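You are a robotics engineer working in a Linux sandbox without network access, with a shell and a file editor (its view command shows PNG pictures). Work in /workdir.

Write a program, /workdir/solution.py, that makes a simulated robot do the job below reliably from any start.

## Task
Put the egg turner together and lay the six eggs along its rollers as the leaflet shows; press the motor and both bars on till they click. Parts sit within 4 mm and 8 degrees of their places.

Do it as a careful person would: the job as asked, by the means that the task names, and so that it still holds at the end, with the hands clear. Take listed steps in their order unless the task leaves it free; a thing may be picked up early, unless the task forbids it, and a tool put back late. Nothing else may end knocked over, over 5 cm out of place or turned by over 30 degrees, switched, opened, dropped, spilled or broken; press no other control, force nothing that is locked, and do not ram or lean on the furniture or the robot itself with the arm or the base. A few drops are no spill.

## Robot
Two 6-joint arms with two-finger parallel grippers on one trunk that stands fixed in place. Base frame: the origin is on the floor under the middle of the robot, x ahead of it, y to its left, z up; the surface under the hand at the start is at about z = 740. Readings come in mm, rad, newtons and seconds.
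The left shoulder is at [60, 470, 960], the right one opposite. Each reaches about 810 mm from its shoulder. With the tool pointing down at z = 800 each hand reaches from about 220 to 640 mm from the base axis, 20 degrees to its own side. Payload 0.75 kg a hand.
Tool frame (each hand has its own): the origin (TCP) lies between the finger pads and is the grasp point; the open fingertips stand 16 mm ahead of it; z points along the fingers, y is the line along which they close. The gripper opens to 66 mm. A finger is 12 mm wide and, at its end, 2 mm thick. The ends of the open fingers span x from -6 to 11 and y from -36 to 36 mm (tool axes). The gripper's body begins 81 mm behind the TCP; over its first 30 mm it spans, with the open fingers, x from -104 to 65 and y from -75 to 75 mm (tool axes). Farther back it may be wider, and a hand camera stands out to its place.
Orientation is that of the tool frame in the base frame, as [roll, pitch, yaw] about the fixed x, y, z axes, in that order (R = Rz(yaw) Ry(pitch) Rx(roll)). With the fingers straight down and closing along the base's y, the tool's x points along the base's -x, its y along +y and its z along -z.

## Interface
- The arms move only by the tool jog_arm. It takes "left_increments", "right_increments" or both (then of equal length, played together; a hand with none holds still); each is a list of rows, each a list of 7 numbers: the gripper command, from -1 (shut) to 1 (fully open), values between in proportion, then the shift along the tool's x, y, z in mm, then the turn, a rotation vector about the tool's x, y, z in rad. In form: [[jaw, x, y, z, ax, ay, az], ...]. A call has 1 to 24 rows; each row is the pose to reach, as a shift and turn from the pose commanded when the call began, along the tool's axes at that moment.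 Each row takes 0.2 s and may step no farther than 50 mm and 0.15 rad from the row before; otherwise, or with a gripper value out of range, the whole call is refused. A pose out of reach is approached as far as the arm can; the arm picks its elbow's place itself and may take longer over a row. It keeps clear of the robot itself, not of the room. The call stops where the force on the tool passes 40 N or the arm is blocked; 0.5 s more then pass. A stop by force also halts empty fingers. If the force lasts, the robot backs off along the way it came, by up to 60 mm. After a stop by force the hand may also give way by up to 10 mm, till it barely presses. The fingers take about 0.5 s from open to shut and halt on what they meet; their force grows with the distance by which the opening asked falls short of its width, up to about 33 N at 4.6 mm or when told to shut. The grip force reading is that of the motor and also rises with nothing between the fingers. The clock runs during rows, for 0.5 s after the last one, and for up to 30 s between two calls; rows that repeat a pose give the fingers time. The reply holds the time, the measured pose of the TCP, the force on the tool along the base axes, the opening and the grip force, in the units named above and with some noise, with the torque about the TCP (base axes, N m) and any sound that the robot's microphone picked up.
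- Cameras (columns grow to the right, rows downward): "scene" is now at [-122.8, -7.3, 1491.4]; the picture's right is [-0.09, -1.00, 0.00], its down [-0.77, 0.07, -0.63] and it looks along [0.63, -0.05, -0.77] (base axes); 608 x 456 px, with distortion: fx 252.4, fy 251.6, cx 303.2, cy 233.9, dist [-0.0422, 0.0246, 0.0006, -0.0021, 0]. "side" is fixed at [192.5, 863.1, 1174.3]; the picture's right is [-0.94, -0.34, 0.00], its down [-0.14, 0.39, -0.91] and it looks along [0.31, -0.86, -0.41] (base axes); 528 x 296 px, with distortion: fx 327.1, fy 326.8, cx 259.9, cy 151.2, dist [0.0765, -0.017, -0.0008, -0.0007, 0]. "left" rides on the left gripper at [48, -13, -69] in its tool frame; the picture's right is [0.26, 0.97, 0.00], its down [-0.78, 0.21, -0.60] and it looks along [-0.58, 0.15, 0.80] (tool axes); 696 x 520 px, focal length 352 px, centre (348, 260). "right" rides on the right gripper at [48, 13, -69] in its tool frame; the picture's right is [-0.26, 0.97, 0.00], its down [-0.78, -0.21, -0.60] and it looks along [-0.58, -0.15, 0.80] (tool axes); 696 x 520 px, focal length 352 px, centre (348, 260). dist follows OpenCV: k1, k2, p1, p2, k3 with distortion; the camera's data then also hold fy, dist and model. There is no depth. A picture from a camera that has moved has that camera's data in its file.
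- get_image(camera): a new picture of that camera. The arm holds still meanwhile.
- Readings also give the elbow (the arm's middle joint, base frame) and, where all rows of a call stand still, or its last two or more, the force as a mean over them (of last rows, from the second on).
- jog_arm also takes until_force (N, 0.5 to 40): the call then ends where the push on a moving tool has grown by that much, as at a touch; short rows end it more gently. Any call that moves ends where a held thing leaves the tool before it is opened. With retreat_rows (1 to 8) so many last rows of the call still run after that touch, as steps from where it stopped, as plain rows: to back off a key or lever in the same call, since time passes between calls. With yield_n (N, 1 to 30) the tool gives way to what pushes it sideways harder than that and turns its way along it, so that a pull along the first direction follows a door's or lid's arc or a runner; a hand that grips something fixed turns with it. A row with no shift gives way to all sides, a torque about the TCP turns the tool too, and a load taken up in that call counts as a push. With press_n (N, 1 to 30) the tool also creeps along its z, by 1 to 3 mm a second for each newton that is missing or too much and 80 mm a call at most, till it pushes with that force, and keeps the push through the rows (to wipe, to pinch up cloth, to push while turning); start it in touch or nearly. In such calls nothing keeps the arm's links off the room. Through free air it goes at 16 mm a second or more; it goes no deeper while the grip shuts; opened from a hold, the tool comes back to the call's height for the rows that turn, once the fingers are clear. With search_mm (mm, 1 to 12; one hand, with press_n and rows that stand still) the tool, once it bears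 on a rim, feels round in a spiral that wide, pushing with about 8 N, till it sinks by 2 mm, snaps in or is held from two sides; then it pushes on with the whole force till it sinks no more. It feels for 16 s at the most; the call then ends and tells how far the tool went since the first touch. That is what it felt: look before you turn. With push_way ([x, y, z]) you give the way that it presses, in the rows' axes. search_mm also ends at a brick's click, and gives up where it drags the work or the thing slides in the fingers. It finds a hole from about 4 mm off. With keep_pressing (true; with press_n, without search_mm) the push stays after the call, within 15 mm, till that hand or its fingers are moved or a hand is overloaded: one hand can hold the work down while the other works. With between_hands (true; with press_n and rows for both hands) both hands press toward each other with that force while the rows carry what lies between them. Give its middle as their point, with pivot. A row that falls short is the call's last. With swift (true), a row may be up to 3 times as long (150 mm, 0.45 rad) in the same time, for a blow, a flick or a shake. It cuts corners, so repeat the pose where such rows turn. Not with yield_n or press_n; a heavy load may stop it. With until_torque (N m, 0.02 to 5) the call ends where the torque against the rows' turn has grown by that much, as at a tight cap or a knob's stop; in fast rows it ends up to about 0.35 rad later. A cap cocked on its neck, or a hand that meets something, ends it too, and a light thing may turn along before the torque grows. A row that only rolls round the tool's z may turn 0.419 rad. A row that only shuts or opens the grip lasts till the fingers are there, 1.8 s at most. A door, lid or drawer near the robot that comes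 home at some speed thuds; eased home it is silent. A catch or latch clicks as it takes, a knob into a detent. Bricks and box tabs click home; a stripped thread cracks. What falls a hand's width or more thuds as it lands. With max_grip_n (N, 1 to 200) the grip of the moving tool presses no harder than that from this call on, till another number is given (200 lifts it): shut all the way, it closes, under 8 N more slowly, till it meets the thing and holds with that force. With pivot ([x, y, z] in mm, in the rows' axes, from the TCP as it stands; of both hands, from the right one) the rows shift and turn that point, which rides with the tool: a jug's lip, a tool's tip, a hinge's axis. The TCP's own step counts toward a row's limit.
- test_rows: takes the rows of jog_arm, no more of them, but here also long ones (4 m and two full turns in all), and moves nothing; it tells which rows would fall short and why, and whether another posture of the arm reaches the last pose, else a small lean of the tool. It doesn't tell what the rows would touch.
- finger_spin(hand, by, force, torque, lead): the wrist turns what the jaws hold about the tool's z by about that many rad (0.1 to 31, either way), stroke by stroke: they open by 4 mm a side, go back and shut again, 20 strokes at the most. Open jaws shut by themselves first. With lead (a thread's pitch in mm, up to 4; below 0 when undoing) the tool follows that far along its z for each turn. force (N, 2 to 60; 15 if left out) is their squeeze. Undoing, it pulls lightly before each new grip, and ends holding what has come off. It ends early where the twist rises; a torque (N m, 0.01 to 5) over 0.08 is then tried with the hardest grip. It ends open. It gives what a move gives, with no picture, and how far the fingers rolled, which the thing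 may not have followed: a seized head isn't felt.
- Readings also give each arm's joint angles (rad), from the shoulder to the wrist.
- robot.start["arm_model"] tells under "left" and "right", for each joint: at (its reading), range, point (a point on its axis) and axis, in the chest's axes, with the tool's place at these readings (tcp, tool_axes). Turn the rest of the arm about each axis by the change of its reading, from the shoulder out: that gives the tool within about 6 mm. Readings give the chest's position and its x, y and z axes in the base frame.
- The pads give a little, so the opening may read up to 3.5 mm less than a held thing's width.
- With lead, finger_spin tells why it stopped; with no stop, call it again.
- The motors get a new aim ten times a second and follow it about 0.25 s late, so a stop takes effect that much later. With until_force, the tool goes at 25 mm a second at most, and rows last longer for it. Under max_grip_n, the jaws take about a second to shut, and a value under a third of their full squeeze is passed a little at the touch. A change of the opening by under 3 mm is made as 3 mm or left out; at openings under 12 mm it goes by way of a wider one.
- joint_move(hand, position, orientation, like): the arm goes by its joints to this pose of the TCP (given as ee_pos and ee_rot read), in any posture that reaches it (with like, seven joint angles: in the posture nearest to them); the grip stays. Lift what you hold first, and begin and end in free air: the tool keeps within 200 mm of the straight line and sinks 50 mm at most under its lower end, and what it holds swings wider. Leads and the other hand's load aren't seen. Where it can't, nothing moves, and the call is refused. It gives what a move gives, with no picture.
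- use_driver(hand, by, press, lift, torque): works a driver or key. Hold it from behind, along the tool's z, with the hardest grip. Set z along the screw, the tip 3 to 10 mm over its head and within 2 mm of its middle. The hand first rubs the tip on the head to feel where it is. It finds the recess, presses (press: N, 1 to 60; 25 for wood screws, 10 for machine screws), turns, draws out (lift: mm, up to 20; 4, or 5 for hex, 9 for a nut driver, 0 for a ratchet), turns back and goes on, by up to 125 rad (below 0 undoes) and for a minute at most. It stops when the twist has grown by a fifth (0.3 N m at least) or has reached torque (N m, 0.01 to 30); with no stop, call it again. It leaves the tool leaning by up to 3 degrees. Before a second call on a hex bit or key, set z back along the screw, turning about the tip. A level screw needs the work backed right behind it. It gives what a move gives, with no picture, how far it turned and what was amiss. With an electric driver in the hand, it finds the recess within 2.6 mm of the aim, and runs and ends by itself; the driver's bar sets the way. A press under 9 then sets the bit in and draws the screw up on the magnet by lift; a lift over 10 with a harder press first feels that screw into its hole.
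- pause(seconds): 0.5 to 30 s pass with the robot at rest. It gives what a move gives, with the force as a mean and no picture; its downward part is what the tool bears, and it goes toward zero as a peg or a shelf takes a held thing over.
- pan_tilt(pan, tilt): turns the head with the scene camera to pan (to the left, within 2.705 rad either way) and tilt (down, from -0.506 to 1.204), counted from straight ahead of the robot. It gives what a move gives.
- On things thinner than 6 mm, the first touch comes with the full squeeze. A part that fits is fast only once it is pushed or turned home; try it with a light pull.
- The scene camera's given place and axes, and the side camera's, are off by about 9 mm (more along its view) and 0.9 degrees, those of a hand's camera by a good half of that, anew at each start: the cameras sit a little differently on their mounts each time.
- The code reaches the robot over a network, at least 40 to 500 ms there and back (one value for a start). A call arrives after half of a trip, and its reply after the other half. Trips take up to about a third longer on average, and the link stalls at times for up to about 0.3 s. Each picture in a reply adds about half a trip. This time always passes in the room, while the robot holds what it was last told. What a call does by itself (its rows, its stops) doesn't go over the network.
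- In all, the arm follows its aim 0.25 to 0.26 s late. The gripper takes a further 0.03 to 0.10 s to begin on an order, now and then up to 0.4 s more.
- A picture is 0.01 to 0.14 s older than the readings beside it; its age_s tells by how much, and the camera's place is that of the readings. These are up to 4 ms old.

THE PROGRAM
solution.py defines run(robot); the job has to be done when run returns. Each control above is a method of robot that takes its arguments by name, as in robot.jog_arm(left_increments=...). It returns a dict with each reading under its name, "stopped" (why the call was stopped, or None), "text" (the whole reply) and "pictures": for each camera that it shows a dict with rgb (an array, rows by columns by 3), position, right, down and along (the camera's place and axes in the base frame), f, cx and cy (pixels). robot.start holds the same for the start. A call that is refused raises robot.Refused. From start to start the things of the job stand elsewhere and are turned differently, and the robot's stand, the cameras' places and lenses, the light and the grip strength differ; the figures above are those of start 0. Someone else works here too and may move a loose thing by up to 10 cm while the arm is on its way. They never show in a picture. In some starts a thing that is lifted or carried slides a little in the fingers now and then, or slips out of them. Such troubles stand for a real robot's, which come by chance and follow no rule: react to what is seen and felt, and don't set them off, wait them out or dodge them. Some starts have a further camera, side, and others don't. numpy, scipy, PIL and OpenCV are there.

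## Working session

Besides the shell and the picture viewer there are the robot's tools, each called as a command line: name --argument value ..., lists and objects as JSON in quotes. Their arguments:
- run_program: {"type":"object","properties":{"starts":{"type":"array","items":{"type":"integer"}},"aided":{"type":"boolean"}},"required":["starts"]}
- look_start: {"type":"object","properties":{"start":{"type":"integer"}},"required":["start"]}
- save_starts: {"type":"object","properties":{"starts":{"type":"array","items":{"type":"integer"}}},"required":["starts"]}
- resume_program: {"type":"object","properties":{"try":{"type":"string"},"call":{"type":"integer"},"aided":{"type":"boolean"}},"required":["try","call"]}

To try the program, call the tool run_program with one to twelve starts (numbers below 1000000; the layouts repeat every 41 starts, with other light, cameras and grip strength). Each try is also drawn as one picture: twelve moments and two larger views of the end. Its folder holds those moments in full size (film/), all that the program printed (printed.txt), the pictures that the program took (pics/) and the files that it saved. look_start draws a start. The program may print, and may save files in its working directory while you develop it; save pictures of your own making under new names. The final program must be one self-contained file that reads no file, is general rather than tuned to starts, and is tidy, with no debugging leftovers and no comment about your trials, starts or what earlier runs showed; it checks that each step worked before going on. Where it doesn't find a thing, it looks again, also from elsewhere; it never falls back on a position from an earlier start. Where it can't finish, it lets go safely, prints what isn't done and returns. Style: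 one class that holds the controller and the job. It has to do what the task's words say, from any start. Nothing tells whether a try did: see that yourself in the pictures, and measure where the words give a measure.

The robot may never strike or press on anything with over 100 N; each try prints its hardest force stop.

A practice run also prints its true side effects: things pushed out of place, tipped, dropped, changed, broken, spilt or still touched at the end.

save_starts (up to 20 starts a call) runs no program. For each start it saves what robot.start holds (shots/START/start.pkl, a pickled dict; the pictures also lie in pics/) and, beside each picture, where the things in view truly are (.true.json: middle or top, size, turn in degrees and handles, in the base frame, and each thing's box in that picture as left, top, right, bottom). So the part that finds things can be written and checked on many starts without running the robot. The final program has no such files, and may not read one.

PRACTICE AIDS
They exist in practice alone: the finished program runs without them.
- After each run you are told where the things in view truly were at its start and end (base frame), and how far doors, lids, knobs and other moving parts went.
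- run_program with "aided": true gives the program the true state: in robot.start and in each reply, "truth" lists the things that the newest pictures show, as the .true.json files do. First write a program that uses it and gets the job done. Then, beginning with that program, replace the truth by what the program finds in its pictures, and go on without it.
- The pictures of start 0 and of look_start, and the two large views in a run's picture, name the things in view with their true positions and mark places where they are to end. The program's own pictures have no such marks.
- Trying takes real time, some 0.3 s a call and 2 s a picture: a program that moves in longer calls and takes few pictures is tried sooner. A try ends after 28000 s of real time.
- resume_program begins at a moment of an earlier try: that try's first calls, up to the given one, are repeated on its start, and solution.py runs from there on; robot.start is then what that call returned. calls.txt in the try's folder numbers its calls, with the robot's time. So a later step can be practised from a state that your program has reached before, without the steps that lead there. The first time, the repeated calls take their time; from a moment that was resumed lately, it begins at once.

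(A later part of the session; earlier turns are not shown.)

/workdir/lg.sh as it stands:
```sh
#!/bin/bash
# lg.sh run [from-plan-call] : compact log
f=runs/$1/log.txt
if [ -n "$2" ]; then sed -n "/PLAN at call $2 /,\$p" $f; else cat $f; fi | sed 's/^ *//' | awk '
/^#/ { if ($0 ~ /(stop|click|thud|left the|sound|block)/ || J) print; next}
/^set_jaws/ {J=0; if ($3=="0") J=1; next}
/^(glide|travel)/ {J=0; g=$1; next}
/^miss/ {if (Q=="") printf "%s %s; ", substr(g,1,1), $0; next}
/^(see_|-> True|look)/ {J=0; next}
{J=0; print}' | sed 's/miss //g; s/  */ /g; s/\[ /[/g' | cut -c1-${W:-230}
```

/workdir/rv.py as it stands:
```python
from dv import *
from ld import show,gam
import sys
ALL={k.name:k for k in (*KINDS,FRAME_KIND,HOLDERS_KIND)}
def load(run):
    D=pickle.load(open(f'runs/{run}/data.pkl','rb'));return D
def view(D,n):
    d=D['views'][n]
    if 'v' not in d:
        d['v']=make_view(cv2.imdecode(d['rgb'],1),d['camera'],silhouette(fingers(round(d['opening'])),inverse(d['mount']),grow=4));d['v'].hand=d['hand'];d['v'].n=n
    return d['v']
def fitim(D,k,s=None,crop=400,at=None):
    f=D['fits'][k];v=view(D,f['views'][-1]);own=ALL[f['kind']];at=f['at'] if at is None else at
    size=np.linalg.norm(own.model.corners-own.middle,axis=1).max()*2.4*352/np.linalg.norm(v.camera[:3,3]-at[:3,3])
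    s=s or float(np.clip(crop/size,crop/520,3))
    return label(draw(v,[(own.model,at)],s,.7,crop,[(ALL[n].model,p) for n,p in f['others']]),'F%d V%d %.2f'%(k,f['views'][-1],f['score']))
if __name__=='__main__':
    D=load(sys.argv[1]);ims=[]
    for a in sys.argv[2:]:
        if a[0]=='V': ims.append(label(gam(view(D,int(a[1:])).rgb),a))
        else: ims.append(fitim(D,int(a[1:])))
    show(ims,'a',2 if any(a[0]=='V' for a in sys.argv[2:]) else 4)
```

```bash
cd /workdir && Q=1 ./lg.sh 016_start0 | grep -v "^way_down\|^-> way\|^line_up\|^lower\|^pick\|^place\|^-> move" | cut -c1-200 | head -120
```

```text
work (t=0)
fit_parts idler gear (t=0)
PLAN at call 96 idler gear move(left idler gear[611.4 410.9 753.6] [531.1 65.6 768.4] g0 c0.3 pick0.0 o24 place0.3 l4.8)
g [0.2 1. 0.3] [1.6 -2.9 3.7]; t [-3.5 0.9 -3.3] [-2.2 8.4 2.1]; g [0.5 -0.4 1.1] [2.5 -7.1 4.6]; refit F0 idler gear V0 s0.89 n101 [-0. 1. -1.3] [-0.8 2. 1.1]
refit F1 holders V0 s0.88 n357 [-0.4 0.9 1.9] [-0. -0. -0.1]
t [-1.5 0.2 -0.4] [-2.3 2.9 -0.3]; refit F2 idler gear V1 s0.78 n193 [-0.1 0.4 -1.2] [-0.2 0.6 -0.1]
g [0.1 -0.3 0. ] [-1.3 -3.8 0.7]; lower left <[610.3 415. 775.2] t0> 
g [0.2 -0.1 0.1] [-1.3 -0.8 -0.3]; -> 0.08
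#107 jog_arm l 1 F [-6.8 1. 1.5] w 9.9 32.6 
g [-0.1 -0.5 -1.8] [0.6 5.5 -1. ]; -> move(left idler gear[611.5 411.7 753.2] [531.1 65.6 768.4] g0 c0.3 pick0.0 o23 place0.3 l4.8)
g [0.1 -0.1 -2.1] [1. 6.8 -3. ]; t [1.9 -0.2 0.2] [-2.1 -4.3 1.3]; g [0.6 -0.2 1.5] [-3.8 -1.1 -0.5]; refit F3 idler gear V2 s0.89 n53 [-0.1 0.5 -0.9] [0. 0.5 0.2]
refit F4 frame V2 s0.94 n460 [-0.5 0.2 0.8] [0.1 0.1 -0. ]
t [-0.1 -0.7 1.1] [0.3 -3.5 1.4]; refit F5 idler gear V3 s0.87 n53 [-0. -0. 0.1] [0.1 0.1 0.3]
refit F6 frame V3 s0.92 n335 [-0.1 0.3 0.1] [0. 0.1 -0.1]
g [0. -0.7 -1.4] [-1.3 -2.7 -3.7]; g [0.1 -0.3 -0.2] [-1.3 -2.6 -1.6]; lower left <[530.9 74.6 794.3] t15> 
g [0.7 -0. 1.2] [-0.5 -5. 0.7]; g [0.3 0.3 0.2] [1.3 -0.9 1.8]; -> -0.96
g [-1.5 0.5 -2.5] [0.2 4.1 -2.7]; refit F7 frame V4 s0.94 n677 [0.3 -0.7 -0.2] [-0.1 -0. 0.1]
refit F8 idler gear V4 s0.97 n67 [1.9 -0.3 1.6] [-0. -1.9 0.1]
PLAN at call 122 idler gear move(left idler gear[654.5 324.8 750.9] [279.1 1. 756. ] g0 c6.7 pick0.1 o23 place0.0 l0.5)
g [-0.5 0.9 -0.9] [4.2 7.2 -3.2]; t [-1. -0.4 3.7] [2.7 1.6 1.9]; g [-0.8 2.6 -1.6] [1.7 7.4 10.6]; refit F9 idler gear V5 s0.83 n103 [1. 0.9 2.9] [0.7 0.5 0.8]
refit F10 holders V5 s0.90 n556 [1.9 -0.1 -1.3] [0. -0. 0.2]
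t [-1.2 -0.6 -2. ] [-1.1 3.6 -1.1]; g [-0.9 -0.3 -0.9] [1.8 6.1 0.4]; refit F11 idler gear V6 s0.76 n204 [-0. 0.2 0.8] [-0.3 -0.2 -0.1]
g [-0.8 -1.4 0.7] [1.8 -1.3 2.5]; g [-0.4 -1.8 1.4] [-3.8 -2.1 3.3]; g [1. -0. 1.7] [-4.6 -7.3 -1.4]; lower left <[653.4 324.8 776. ] t15> 
g [0.7 -0.8 0.4] [-3. -3.1 1.3]; -> 0.41
#139 jog_arm l 1 F [-9.5 3.3 2.5] w 9.9 33.2 
g [-1.3 -0.8 -2.3] [-1.6 1.7 -11.4]; -> move(left idler gear[655.5 325.9 753.8] [279.1 1. 756. ] g0 c0.2 pick0.2 o23 place0.0 l0.5)
g [0.6 -0.3 -1.3] [-1.6 0.7 -2.2]; t [0.6 1.6 -2.6] [-0.7 -2. -0.2]; g [0.5 -0.8 0.2] [-0.4 -1.6 -1. ]; refit F12 idler gear V7 s0.78 n51 [0.5 -1.4 -1.3] [-0.3 -1.6 -0. ]
refit F13 frame V7 s0.89 n261 [0.8 -1.6 -0.6] [0.3 0.1 -0.1]
t [0. 0.5 -0.4] [0.3 1.7 1.5]; refit F14 idler gear V8 s0.84 n51 [0.1 0. 0. ] [-0.2 -0.5 0.3]
refit F15 frame V8 s0.85 n202 [-0.2 0.2 1.2] [-0. -0.4 0.1]
g [0.1 0.4 0.1] [-0.8 0.8 2. ]; lower left <[279.8 -3. 779.5] t2> 
g [-2.2 1.1 -2.9] [10.4 4.4 -3.9]; -> -2.88
g [1. -0.3 -4.4] [5.2 0.7 2.9]; refit F16 frame V9 s0.70 n374 [0.4 1.5 0.7] [0.3 -0.5 0.7]
refit F17 idler gear V9 s0.92 n101 [-2.1 3.7 -0.9] [-0. -0.1 0.7]
PLAN at call 153 idler gear move(right idler gear[277.6 3.1 753.4] [530.4 -46.1 771.5] g1 c0.6 pick0.0 o23 place0.6 l4.8)
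g [0.1 -0. -1.6] [-0.4 0.7 -2.5]; t [0.5 0.7 1.5] [2. -0.2 -0.2]; t [2.2 -0.6 -0.4] [-0.8 -3.1 2.5]; g [-1.6 -1.2 -1.5] [-1.5 -3.1 1. ]; refit F18 idler gear V10 s0.81 n102 [-0. 2.7 -1.5] [0. 0.5 -1. 
refit F19 wide bar V10 s0.99 n252 [2.7 -1.5 0.2] [-0.3 -0.5 0.8]
t [-0.5 -1.5 -1.9] [-2.1 4.2 -4.6]; refit F20 idler gear V11 s0.85 n204 [0.1 0.4 -0.7] [-0. -0.1 -0. ]
g [0. -1.7 -2.3] [-7.2 4.9 -3.1]; g [-0. -0.6 -1. ] [-5.5 -4.3 3.9]; lower right <[277.5 9. 775.3] t0> 
g [0.9 -0.6 -0.6] [0.4 -4. 2.7]; -> -0.65
#168 jog_arm r 1 F [-1.2 -1.8 4. ] w 9.9 33.0 
g [1.5 0.7 -2.1] [-2.3 2.4 1. ]; -> move(right idler gear[277.4 5.5 753.3] [530.4 -46.1 771.5] g1 c0.6 pick0.0 o23 place0.6 l4.8)
g [-0.2 -0. -0.6] [0.6 -0.4 1.7]; t [1.7 -0.9 0.5] [-0.2 -4.3 4.5]; g [-0.5 0. 1.1] [-4.6 -6.1 -0. ]; refit F21 idler gear V12 s0.89 n46 [-0.2 -0.5 -2.2] [0. -0.4 -0.2]
refit F22 frame V12 s0.96 n350 [-1.2 0.5 -1.8] [0. 0.6 -0.7]
t [-1.3 0.2 -0. ] [-4.9 0.1 2.7]; refit F23 idler gear V13 s0.80 n46 [0. 0. -0.2] [-0. -0.2 -0. ]
refit F24 frame V13 s0.95 n243 [-0. 0. 0.3] [-0. 0.1 0.1]
g [-0.3 0.7 -1.3] [-2.6 -0.4 2.1]; g [-0.6 0.8 -0.8] [0.4 1.3 4.7]; g [0.2 -1. -1.3] [-2.8 -2.3 -1.1]; g [0.2 -0.9 -0.4] [-0.8 -0.4 -3.4]; lower right <[529.2 -56.7 794.2] t22> 
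g [-1.3 -0. -1. ] [2.1 5.7 0.6]; -> -1.00
g [-1.1 -0.3 1. ] [2.7 -1.4 -1.3]; refit F25 frame V14 s0.93 n936 [-0.1 0.2 -0.5] [0.1 -0.1 -0. ]
refit F26 idler gear V14 s0.91 n87 [-1.2 0. -0.1] [0. 2.7 0.8]
fit_parts roller (t=389)
PLAN at call 185 roller move(left roller[449.2 200.3 767.7] [452.3 -73. 768.4] g9 c1.6 pick0.2 o40 place0.8 l0.5)
g [-0.1 -1.5 -0.9] [-6.9 4.4 -5.1]; t [0.4 0.6 0.3] [-2.5 -0.3 -1.3]; t [-1.4 0.5 -0.6] [-0. 1.8 3.3]; g [-0.3 1.1 -0. ] [0.7 3.3 4.9]; refit F27 roller V15 s0.78 n417 [1. -1.2 0.4] [-0. -0.6 0.3]
refit F28 holders V15 s0.89 n376 [1.7 -1.9 -0.9] [0. -0. -0.]
refit F29 roller V15 s0.82 n423 [1. -0.9 0. ] [-0. -0.4 -0. ]
t [0.9 0.4 -0.5] [1.9 -0.5 -3.4]; refit F30 roller V16 s0.80 n791 [0.1 0.1 -0.2] [-0. -0.1 0. ]
g [-0.3 -0.4 -0.5] [-1.7 0. -0.1]; lower left <[416.7 199.6 779.7] t14> 
g [-0.5 -0.3 0.3] [-2.2 1.7 -0.7]; -> 0.29
#200 jog_arm l 1 F [0.3 -0.9 4. ] w 26.4 32.7 
g [-0.8 -0.4 -2.3] [1.7 5.2 -1.9]; -> move(left roller[450.2 199.1 768.2] [452.3 -73. 768.4] g9 c1.6 pick0.2 o40 place0.8 l0.5)
g [-1.1 0.9 -1.9] [0.7 2.6 -0.4]; t [-1.2 0.3 -2.1] [4.2 3.8 5.8]; g [-1.6 0.5 -0.6] [2.3 3.3 3. ]; refit F31 roller V17 s0.71 n339 [0.1 0.3 -0.1] [0. 1.3 -0. ]
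refit F32 frame V17 s0.94 n78 [1.2 -0.5 0.2] [0.1 0.3 -0. ]
t [-0.9 -0.7 0.2] [1.8 3.8 -2.4]; g [-0.8 0.1 -2.7] [1.4 0.1 2.8]; refit F33 roller V18 s0.70 n347 [-0.3 -0.1 0.3] [-0. -1. -0.]
refit F34 frame V18 s0.89 n99 [0.1 -0.2 -0.1] [-0. 0. -0.]
g [-1.9 -0.5 0.7] [2.7 -2.7 2.5]; g [0.8 -0.5 1.5] [-7.1 3.2 -2.3]; g [-0.8 1.4 -1.9] [6.5 4.1 -3.1]; g [-0.2 0.2 -0.5] [0.2 0.2 -4.4]; lower left <[420.1 -70.4 780.3] t20> 
g [-0.4 0.2 0.2] [-2.5 -0.3 -1.3]; -> 0.17
g [0.6 -1.1 3.2] [-4.1 -0.1 -0.9]; refit F35 frame V19 s0.85 n499 [0.1 0.1 -0.6] [-0.2 -0.1 -0.1]
refit F36 roller V19 s0.83 n346 [-1. 0.4 0.4] [0. 0.5 -0.1]
PLAN at call 218 roller move(left roller[450.9 248.3 768.1] [454.7 -17.4 768.2] g2 c0.7 pick0.2 o42 place0.2 l0.5)
g [0.2 -0.7 3.3] [-7.4 -4.1 -3.7]; t [1. 0.7 -3.1] [4.1 1.9 1.8]; g [0.4 -1.6 -0.8] [0.2 -1.2 -1.3]; refit F37 roller V20 s0.88 n275 [-0.6 -0.6 -0.1] [0. 0.3 0.1]
refit F38 holders V20 s0.94 n193 [-2.1 -1. -1.3] [0. -0. 0.]
refit F39 roller V20 s0.83 n202 [1. -1.6 -0.3] [-0. -0.2 -0. ]
t [0.2 0.6 -0.3] [0.6 0.6 -0.4]; refit F40 roller V21 s0.82 n549 [0.2 -0.1 0.4] [-0. -0.2 -0. ]
g [1. 0.1 0.4] [2.3 -4.9 2.7]; g [0.6 -1. 0. ] [-3.6 -3.6 1. ]; g [1.3 0.5 0.4] [-1.7 -1.6 2.9]; g [0.7 0.4 0.3] [-1.7 0.2 -1. ]; lower left <[420.7 246.7 778.4] t7> 
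g [-1.7 -0.4 -0.3] [1. 0.2 2.7]; -> -0.34
#233 jog_arm l 1 F [0.6 -0.5 7. ] w 26.4 32.9 
g [-1.1 -0.6 -4. ] [1.9 11.1 -1.3]; -> move(left roller[450. 247.7 767. ] [454.7 -17.4 768.2] g2 c0.8 pick0.2 o42 place0.2 l0.5)
g [-0.7 0.1 -2.7] [1.1 3.3 -4.7]; t [0.6 1.5 0.1] [5.3 6.7 5.6]; g [-0.7 -0.8 1. ] [1. 1. 2.1]; refit F41 roller V22 s0.86 n226 [0.5 -0.1 0.9] [0. 0.2 0. ]
refit F42 frame V22 s0.99 n79 [-0.5 -0.8 0.6] [0. 0. -0.]
t [-0.1 0.3 1. ] [-1.4 -1. 0.7]; refit F43 roller V23 s0.84 n225 [0.2 0.1 0.5] [-0. -0.3 0.1]
refit F44 frame V23 s1.00 n48 [0.1 0.6 0.5] [0. 0. -0.1]
g [-0.6 0.2 1. ] [1.1 -1.8 2.1]; g [-0.4 0.3 -1.4] [1.2 -1.8 3.4]; g [0.3 -0.5 -1.3] [0.8 1.7 -4.9]; g [0.1 0.4 -1. ] [-0.9 -0.2 2.7]; lower left <[422.5 -16.2 778.6] t7> 
g [0.1 -0.1 1.3] [1.5 -2.5 -0.7]; g [-0.2 -0.1 1.1] [3.3 -0.5 -2.8]; -> -0.17
g [0.3 0.8 0.3] [-2.5 -2.9 2.1]; refit F45 frame V24 s0.94 n208 [0.9 1.1 0.8] [0. 0.1 0.1]
refit F46 roller V24 s0.87 n261 [-0.1 0.3 -0.1] [-0. -0.1 0.1]
PLAN at call 251 roller move(left roller[448.5 345.3 768.4] [456. 38.8 769.6] g1 c0.2 pick0.0 o40 place0.2 l0.5)
g [0.3 0.4 0.8] [0.1 -3.6 0.4]; t [-0. 0.2 -2.3] [1.5 3.5 -5.7]; g [-0.5 -0.8 1.1] [2.8 0.7 7. ]; refit F47 roller V25 s0.79 n324 [2.3 -0.5 -0.6] [-0. -0.7 -0.1]
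refit F48 holders V25 s0.92 n557 [-0.5 2. 1.7] [0. 0. -0.1]
refit F49 roller V25 s0.81 n235 [-0.3 -0.4 0.5] [-0. -1. -0.2]
t [-0.6 0.7 -0.2] [3.5 4.5 1. ]; refit F50 roller V26 s0.80 n641 [0.1 -0. 0.2] [0. 0. -0.]
g [1.5 -0.9 -0.3] [-1.2 -1.6 -1.2]; g [-0.1 -0.3 -0.7] [-1. -1.7 -1. ]; lower left <[464.3 344.6 779.4] t0> 
g [0.3 0.1 0.9] [0.5 -4.1 -1.3]; g [-0.1 0.5 -0.1] [2.2 -0. -1.4]; -> -0.98
#265 jog_arm l 1 F [-4.3 1.1 2.2] w 26.4 32.6 
g [-2.4 0.8 -3.2] [3.3 6.2 -0.1]; -> move(left roller[450.8 344.8 768.4] [456. 38.8 769.6] g1 c0.2 pick0.0 o40 place0.2 l0.5)
g [-0.3 0. -1.4] [3.5 8.4 -3.1]; t [-0.6 -0.3 -0.6] [0.2 -1.9 -0.4]; g [-0.9 1.5 -2.8] [5.1 5.5 -4.9]; refit F51 roller V27 s0.70 n280 [0.3 0.1 -0.1] [0. -0. 0.1]
refit F52 frame V27 s0.88 n140 [-1.3 -0.3 -1.1] [-0.2 -0.2 -0.1]
t [-0.5 1.3 -0.5] [3.7 1.6 -0.7]; g [0.2 -0.5 -0.6] [-1.1 -0.7 -0.5]; refit F53 roller V28 s0.74 n280 [0.1 0. -0.1] [-0. -0.1 -0. ]
refit F54 frame V28 s0.93 n106 [0.6 0.1 -0.1] [-0.1 -0.1 -0.1]
g [0.9 0.3 -0.1] [-1.1 -3.1 1.3]; g [0.7 0.5 1. ] [0.9 -1.9 1.2]; g [-0.2 -0.5 0.3] [-3.3 1.5 -3.6]; g [-0.5 0.9 -3.5] [0.9 -0.1 1.9]; g [-0.8 1.3 -2.1] [3.5 2.2 -1.3]; g [0.2 0. 1.1] [0.7 0. -1.1]; l
g [0.4 -0.2 1.9] [1.4 -2.2 5.2]; g [-0.1 -0.5 2.3] [-3.7 1.2 3.5]; -> 0.30
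g [-1. -0.3 1.9] [-3.1 -0.8 0. ]; refit F55 frame V29 s0.93 n468 [-0.8 0. -0.5] [0.2 0.1 0.1]
refit F56 roller V29 s0.84 n301 [-0.4 -0.5 0.1] [0. 0.1 0.1]
PLAN at call 286 roller move(left roller[450. 295.7 768.6] [455.3 94.7 767.7] g1 c0.1 pick0.0 o40 place0.0 l0.5)
g [0.2 -0.7 0.8] [0.4 2.7 2.1]; t [1.5 -0.1 -0.2] [1.6 -2.4 0.5]; g [-0.7 0.2 -0.6] [-0.1 1.6 1.4]; refit F57 roller V30 s0.81 n319 [0.8 0.2 -1.1] [-0. -0.6 -0. ]
refit F58 holders V30 s0.89 n907 [0.1 -0. 0.3] [-0. 0. -0.]
t [0.8 -0.6 -0.4] [1.2 1.3 0.9]; refit F59 roller V31 s0.82 n636 [0.3 0.2 -0.8] [-0. -0.5 -0.1]
g [0.9 -0.6 0.9] [-0.3 -1.3 3.9]; g [-0.8 0.3 -1.1] [-2.5 -3.2 -6.5]; lower left <[463.9 295.7 779.5] t0> 
g [-0.8 0.5 0.4] [-0.8 3.3 -6.2]; -> 0.36
#299 jog_arm l 1 F [-2.4 1.2 2.7] w 26.4 32.7 
g [-1.6 1.3 -2.5] [1.6 7.9 -3.2]; -> move(left roller[450.3 295.9 768.5] [455.3 94.7 767.7] g1 c0.1 pick0.0 o40 place0.0 l0.5)
g [-0.6 0.1 -1. ] [-3.3 -0.9 1.9]; t [-1.1 -1.2 0.9] [-0. 3.2 0.9]; g [-0.4 0. 1.5] [0.7 -1.2 2.7]; refit F60 roller V32 s0.74 n282 [0.3 0.1 0.2] [0. 0. 0.2]
refit F61 frame V32 s0.75 n21 [0.9 -0.6 -1.4] [0. -0. -0.2]
t [0.9 -0.3 1. ] [-0.9 -2. 2. ]; g [-0.2 0.4 -0.4] [-0.7 -1.3 1. ]; refit F62 roller V33 s0.67 n282 [-0.1 -0. 0.1] [0. 0. 0.]
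refit F63 frame V33 s0.82 n63 [-1.4 -1. 2.1] [-0.1 -0.1 0.4]
g [-1.3 0.5 -2.2] [4.3 1.8 1.4]; g [-1. 0.2 -0.9] [4.4 0. 3.4]; g [0.3 -0.6 0.3] [-2.1 -5.8 0.8]; g [0.7 -0.8 0.9] [-4.1 -6.2 -2.1]; g [0.3 0.7 -0.5] [-0.7 1.1 -3.1]; g [0.2 0.4 -1.6] [4.3 1.5 -3.8]; 
g [0.1 1.4 -0.2] [0.8 2.6 -0.5]; -> -0.16
g [-0.1 -0.2 -0.9] [-1.2 1.1 -0.9]; refit F64 frame V34 s0.88 n350 [0.5 0.4 -1.1] [-0.1 0.2 -0.3]
refit F65 roller V34 s0.82 n308 [-0.2 0.8 -1.3] [0. 0.2 -0.2]
fit_parts motor (t=635)
PLAN at call 318 motor move(right motor[329.7 -457.9 741.6] [561. -103.4 749. ] g20 c0.4 pick0.1 o56 place0.3 l0.5)
```

```bash
cd /workdir && sed -i "s/| awk '/| awk -v Q=\"\$Q\" '/" lg.sh; sed -n '/PLAN at call 318/,$p' runs/016_start0/log.txt | sed 's/^ *//; s/  */ /g' | grep -v "^see_\|^-> True\|^look\|^way_down" | awk '/^(glide|travel)/{g=$0;next} /^#/{c=c" "$0;next} /^miss/{if(T)print g,c,$0;c="";next} {if(c!="")print c;c="";print; T=($1=="lower"||$1=="set_jaws"&&$3=="0")}' | cut -c1-330 | head -90; python rv.py 016_start0 V23 V33 V37 V38 V44 V45
```

```text
PLAN at call 318 motor move(right motor[ 329.7 -457.9 741.6] [ 561. -103.4 749. ] g20 c0.4 pick0.1 o56 place0.3 l0.5)
pick move(right motor[ 329.7 -457.9 741.6] [ 561. -103.4 749. ] g20 c0.4 pick0.1 o56 place0.3 l0.5) 
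set_jaws right 66.00 
refit F66 motor V35 s0.88 n279 [ 1.2 -0.6 -0.1] [-0. -0.6 -0.4]
refit F67 motor V36 s0.86 n554 [0.4 0.4 0.9] [ 0.6 -0.6 0.2]
set_jaws right 56.07 
 #328 jog_arm r 1 F [0.2 0.2 2.1] w 55.7 0.1 
line_up right <[ 335.1 -452.2 800.2] t9> [[ 3.5 0. 16. ]] 1.00 
lower right <[ 335.1 -452.2 782.3] t9> 
glide right <[ 335.1 -452.2 782.3] t9>   #330 jog_arm r 8 F [1.5 1. 1.4] w 55.7 0.2  miss [1. 0. 0.3] [ 2.3 -4.5 2.5]
-> 0.31
set_jaws right 0 200 
glide right <[ 335.8 -452.2 826.5] t9>   #331 jog_arm r 1 F [2.5 0.2 4.1] w 43.2 33.2  #332 jog_arm r 11 F [-1.3 -1.2 -4.9] w 43.2 33.0  miss [-1.2 -0.1 -2.1] [ 0.9 9.3 -3.2]
-> move(right motor[ 331.9 -458.2 740.9] [ 561. -103.4 749. ] g20 c0.4 pick0.1 o56 place0.3 l0.5)
place move(right motor[ 331.9 -458.2 740.9] [ 561. -103.4 749. ] g20 c0.4 pick0.1 o56 place0.3 l0.5) 
-> way(<[ 553.8 -103.1 790.8] t9> c0.3 o55 l0.5)
refit F68 motor V37 s0.89 n230 [-0.4 -0.1 0.7] [-0.5 -0.1 -0.1]
refit F69 frame V37 s0.85 n417 [1.2 1.3 0.3] [ 0.2 -0.3 0.1]
-> way(<[ 555.4 -102.1 790.5] t9> c0.3 o55 l0.5)
refit F70 motor V38 s0.88 n230 [ 0. -0. 0.1] [-0. -0. -0.]
refit F71 frame V38 s0.85 n624 [0.3 0. 0.5] [ 0.2 -0.3 -0.1]
line_up right <[ 555.3 -102.3 821. ] t10> arr 0.70 
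lower right <[ 555.3 -102.3 791.5] t10> 
glide right <[ 555.3 -102.3 791.5] t10>   #345 jog_arm r 11 F [2.2 2. 4.9] w 43.2 33.7  miss [-0.1 -0.1 0.1] [1.8 1.8 0.8]
-> 0.08
set_jaws right 55.27 
set_jaws right 66.00 
 #348 jog_arm r 1 F [ 3.7 3.2 -1.9] w 66.1 0.0 
refit F72 frame V39 s0.83 n559 [-0.2 -0.1 -0.5] [-0.2 0.1 0. ]
refit F73 motor V39 s0.85 n262 [-0.1 -0. 0.2] [ 0.1 -0.1 0.2]
press motor[ 562.3 -102.1 750.3] 
refit F74 frame V40 s0.83 n486 [ 0.2 -0.4 0.3] [-0.1 -0. -0. ]
refit F75 motor V40 s0.85 n244 [-0. -0. -0.1] [-0.2 -0.1 0.1]
set_jaws right 0 
glide right <[ 556.4 -102.8 816. ] t8>   #352 jog_arm r 1 F [-2.6 -1.9 0.9] w 0.0 25.7  #353 jog_arm r 7 F [2.5 2.1 2.3] w 0.0 26.0  miss [ 0.2 -0.7 0.1] [2. 2.3 1.4]
glide right <[ 556.4 -102.8 808. ] t8>   #354 jog_arm r 5 F [-4.9 -4.6 3.8] w 0.0 26.1  miss [-0. 0.8 0.6] [-1.1 -1. 0.6]
glide right <[ 556.4 -102.8 858. ] t8>   #355 jog_arm r 2 F [ 5. 2.7 13.2] w 0.0 25.5  #356 jog_arm r 2 F [ 9.2 6. 17.7] w 0.0 25.7 heard: snap #357 jog_arm r 2 F [12.9 10.1 23.4] w 0.0 26.2  #358 jog_arm r 2 F [16.8 10.9 29.5] w 0.0 26.1  #359 jog_arm r 2 F [-9. -6.8 -0.4] w 0.0 0.0 stopped in row 2 (right hand): the force on t
set_jaws right 66.00 
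 #362 jog_arm r 1 F [-2.8 -1.9 -3.4] w 65.8 0.1 stops so far: 1, the hardest at 40 N
refit F76 frame V41 s0.81 n508 [-0.4 -0. -0.2] [ 0.1 0. -0. ]
refit F77 motor V41 s0.86 n245 [ 0.8 -0.1 -0.5] [-0.1 -0.3 0. ]
fit_parts wide bar (t=718)
PLAN at call 363 wide bar move(right wide bar[312. -2.3 740.8] [529.9 -4. 785.8] g31 c2.1 pick0.5 o42 place1.2 l0.5)
pick move(right wide bar[312. -2.3 740.8] [529.9 -4. 785.8] g31 c2.1 pick0.5 o42 place1.2 l0.5) 
set_jaws right 66.00 
refit F78 wide bar V42 s1.00 n234 [-0. 1.2 1.1] [ 0. 0.4 -0.2]
refit F79 frame V42 s0.66 n248 [ 1. -0.6 0.2] [ 0. -0.7 -0.2]
refit F80 holders V42 s0.00 n0 [0. 0. 0.] [0. 0. 0.]
refit F81 wide bar V43 s0.98 n479 [-0. 0.3 0.8] [ 0.3 0.6 -0. ]
set_jaws right 42.04 
 #372 jog_arm r 1 F [-2.5 -3.9 1.7] w 41.8 0.1 stops so far: 1, the hardest at 40 N
line_up right <[310.5 -30.1 772.2] t19> [[ 3.5 0. 16. ]] 1.00 
lower right <[310.5 -30.1 760.8] t19> 
glide right <[310.5 -30.1 760.8] t19>   #376 jog_arm r 6 F [-2.2 -3.6 2.6] w 41.8 0.2 stops so far: 1, the hardest at 40 N miss [1.2 2. 2.8] [ 4.6 -2.3 -3.9]
glide right <[310.5 -30.1 758. ] t19>   #377 jog_arm r 5 F [1.1 1.9 2. ] w 41.8 0.1 stops so far: 1, the hardest at 40 N miss [2.5 1.7 3.7] [ 6.2 -9.2 -1.5]
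-> 0.88
set_jaws right 0 200 
glide right <[313.1 -28.6 788.6] t20>   #378 jog_arm r 1 F [-1.7 -1.3 4.1] w 29.0 32.7 stops so far: 1, the hardest at 40 N #379 jog_arm r 9 F [ 0.7 0.1 -4.4] w 29.0 32.6 stops so far: 1, the hardest at 40 N miss [2.4 0.7 5.3] [ 4.4 -16.7 7.4]
-> move(right wide bar[311.7 -1.4 740.7] [529.9 -4. 785.8] g31 c2.0 pick0.4 o42 place1.2 l0.5)
place move(right wide bar[311.7 -1.4 740.7] [529.9 -4. 785.8] g31 c2.0 pick0.4 o42 place1.2 l0.5) 
-> way(<[529.5 -30.9 806.8] t20> c1.3 o41 l0.5)
refit F82 wide bar V44 s0.96 n179 [-0.3 -0.6 0.4] [0.3 0.1 0.5]
refit F83 frame V44 s0.88 n141 [-1.7 1.8 0. ] [0.1 0.3 0.2]
-> way(<[528.2 -28.3 806.1] t20> c1.6 o41 l0.5)
refit F84 wide bar V45 s0.98 n177 [0. 0.3 0. ] [-0.1 -0. 0. ]
refit F85 frame V45 s0.94 n72 [ 0.3 -0.4 0.4] [0.2 0.1 0.1]
line_up right <[528.7 -29.2 819.2] t20> arr 0.70 
lower right <[528.7 -29.2 806.7] t20> 
glide right <[528.7 -29.2 806.7] t20>   #388 jog_arm r 6 F [-3.4 -2.4 9.4] w 29.0 32.7 stops so far: 1, the hardest at 40 N miss [1.7 2.1 9.9] [18.8 -5.5 -4.9]
-> 9.87
set_jaws right 41.01 
set_jaws right 66.00 
 #391 jog_arm r 1 F [ 0.8 0.8 -1.2] w 65.8 0.0 stops so far: 1, the hardest at 40 N
refit F86 frame V46 s0.89 n196 [ 0.2 -1.1 -1.2] [-0. 0.3 0. ]
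refit F87 wide bar V46 s0.96 n273 [1.7 1.9 9.7] [-0.1 -0.3 -0.5]
press wide bar[530.6 -0.6 795.5] 
refit F88 frame V47 s0.84 n180 [0.6 2.1 0.2] [-0.3 -0.1 -0.4]
refit F89 wide bar V47 s0.97 n226 [ 0.9 -0.2 0.8] [0.4 0.8 0.1]
set_jaws left 0 
glide left <[527.8 2.1 834.5] t26>   #400 jog_arm l 1 F [-3.4 3.5 1.1] w 0.0 25.9 stops so far: 1, the hardest at 40 N #401 jog_arm l 7 F [0.1 0.3 1.5] w 0.0 26.3 stops so far: 1, the hardest at 40 N miss [-1.4 0.2 0.1] [-0.6 2. -6. ]
glide left <[527.8 2.1 826.5] t26>   #402 jog_arm l 5 F [-7.3 8.7 4.7] w 0.0 25.9 stops so far: 1, the hardest at 40 N miss [ 1.1 -0.1 2.3] [-0.3 -6. 2.7]
glide left <[527.8 2.1 876.5] t26>   #403 jog_arm l 2 F [-0.4 1.3 10.5] w 0.0 25.6 stops so far: 1, the hardest at 40 N #404 jog_arm l 2 F [ 3.9 -3.9 17.6] w 0.0 25.0 stops so far: 1, the hardest at 40 N #405 jog_arm l 2 F [ 7.9 -7.3 23.2] w 0.0 25.4 stops so far: 1, the hardest at 40 N #406 jog_arm l 2 F [ 2.5 -2.1 25.7] w 0.0 
set_jaws left 66.00 
 #411 jog_arm l 1 F [ 1.4 -1.2 -2.2] w 66.1 0.0 stops so far: 2, the hardest at 41 N
refit F90 frame V48 s0.82 n196 [ 0.1 0.1 -0.1] [-0. 0.1 0.2]
refit F91 wide bar V48 s0.67 n184 [ 5.9 3. -7.7] [ 0.4 -0. -0.5]
PLAN at call 412 wide bar move(left wide bar[536. 1.7 792.6] [530.4 -2.2 785.2] g33 c2.1 pick0.8 o42 place0.8 l0.5)
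pick move(left wide bar[536. 1.7 792.6] [530.4 -2.2 785.2] g33 c2.1 pick0.8 o42 place0.8 l0.5) 
set_jaws left 66.00 
refit F92 wide bar V49 s0.63 n160 [ 5.8 -3.9 -6.7] [-0.7 0.2 -3.8]
```

View /workdir/v/a.png

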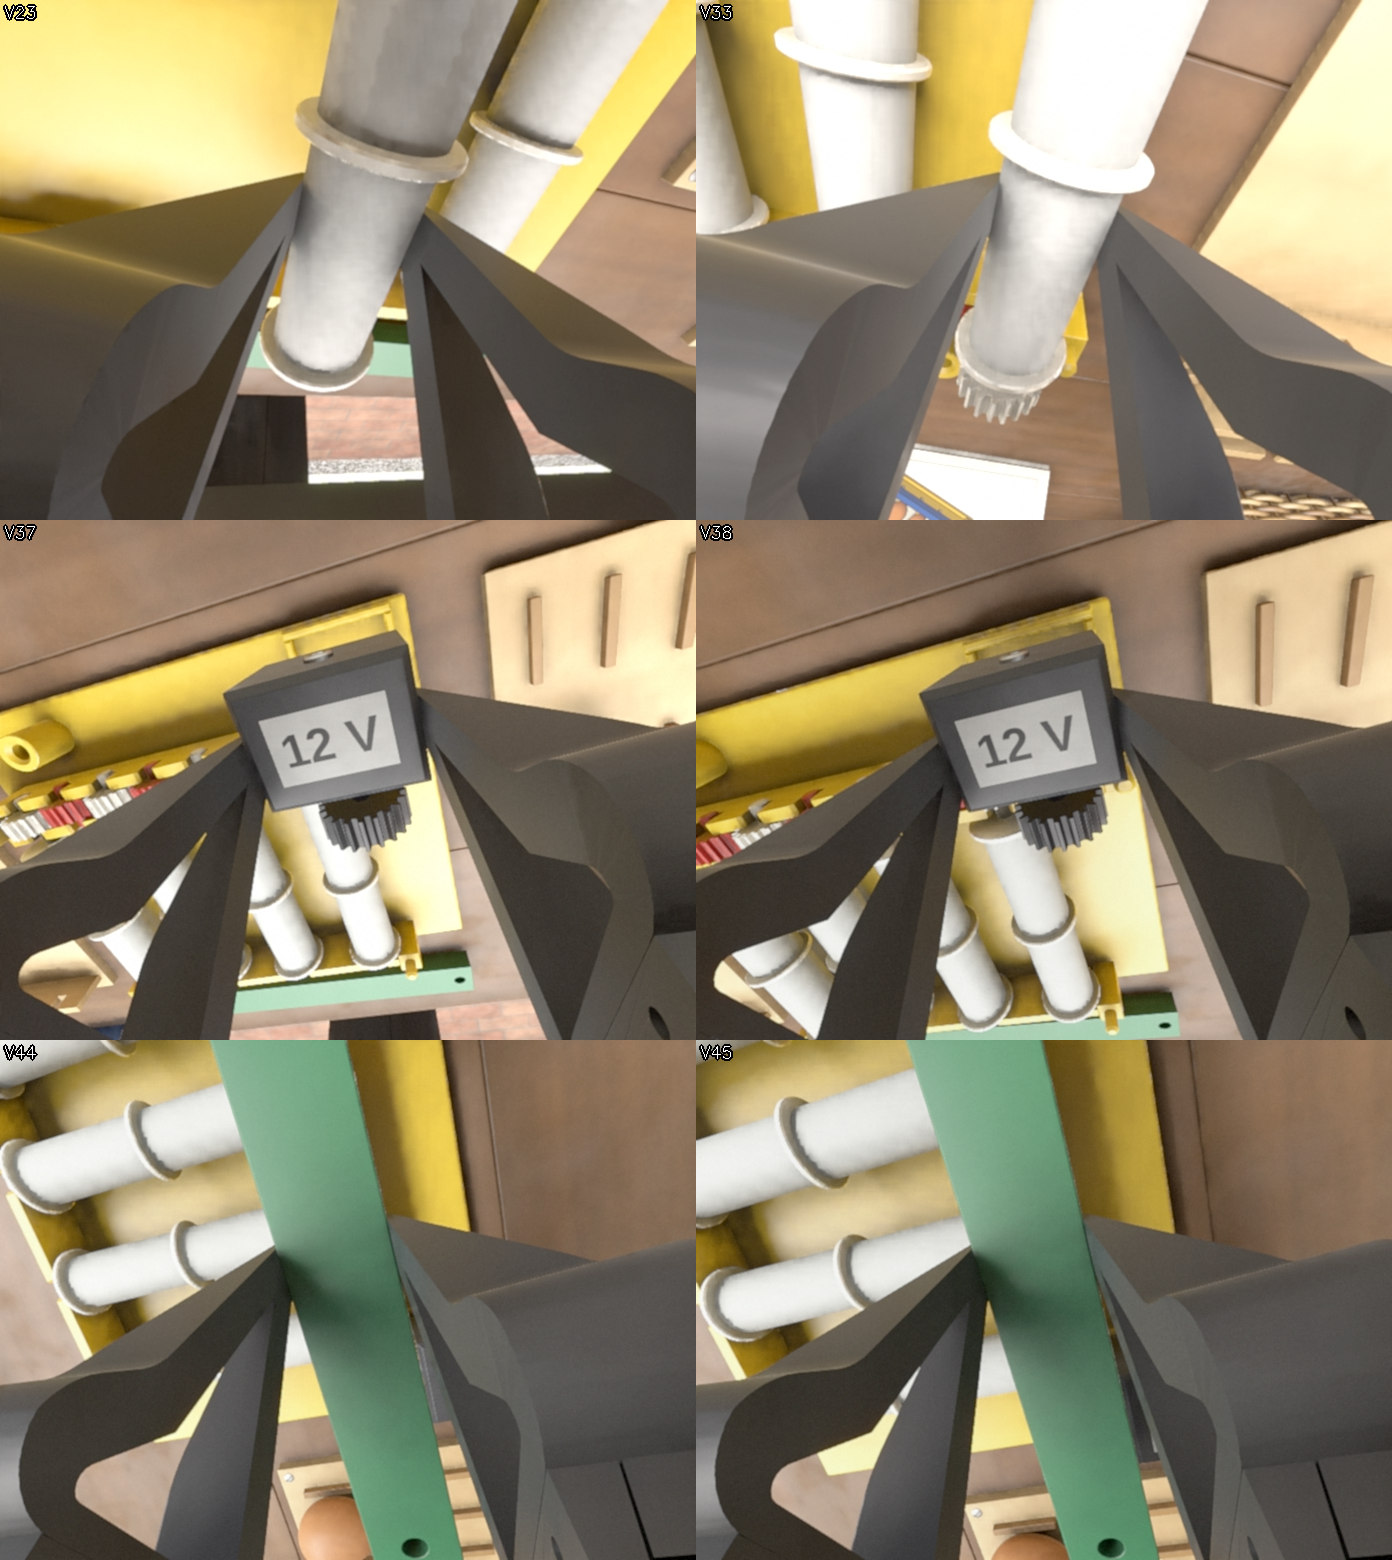

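```bash
cd /workdir && ls && wc -l src/*.py
```

```text
__pycache__
ba1.py
ba3.pkl
build.py
ck.py
cs.py
devhook.py
devlib.py
dt.py
dv.py
fing0.py
fing1.pkl
fing1.py
fing2.pkl
fing2.py
fing3.pkl
fing3.py
fm.py
fr1.pkl
fr1.py
fr2.pkl
fr2.py
fr2b.pkl
fr3.py
fr4.pkl
fr4.py
gb.py
geo.py
js1.py
js2.py
js3.py
js4.py
js5.py
kin.py
ld.py
lf.py
lg.sh
lib.py
mont.py
old
or2.py
or3.py
ortho.py
pics
pm1.py
pm2.py
pm3.py
pt.py
resume.txt
runs
rv.py
s1.pkl
s2.pkl
shots
show.py
solution.py
src
start0
t1.py
truth.py
v
  132 src/a_math.py
  122 src/b_shape.py
  131 src/c_vision.py
  135 src/d_models.py
   68 src/e_colour.py
   98 src/f_kinds.py
  191 src/g_ground.py
   93 src/h_plan.py
  310 src/m_arm.py
  203 src/n_job.py
    4 src/z_run.py
 1487 total
```

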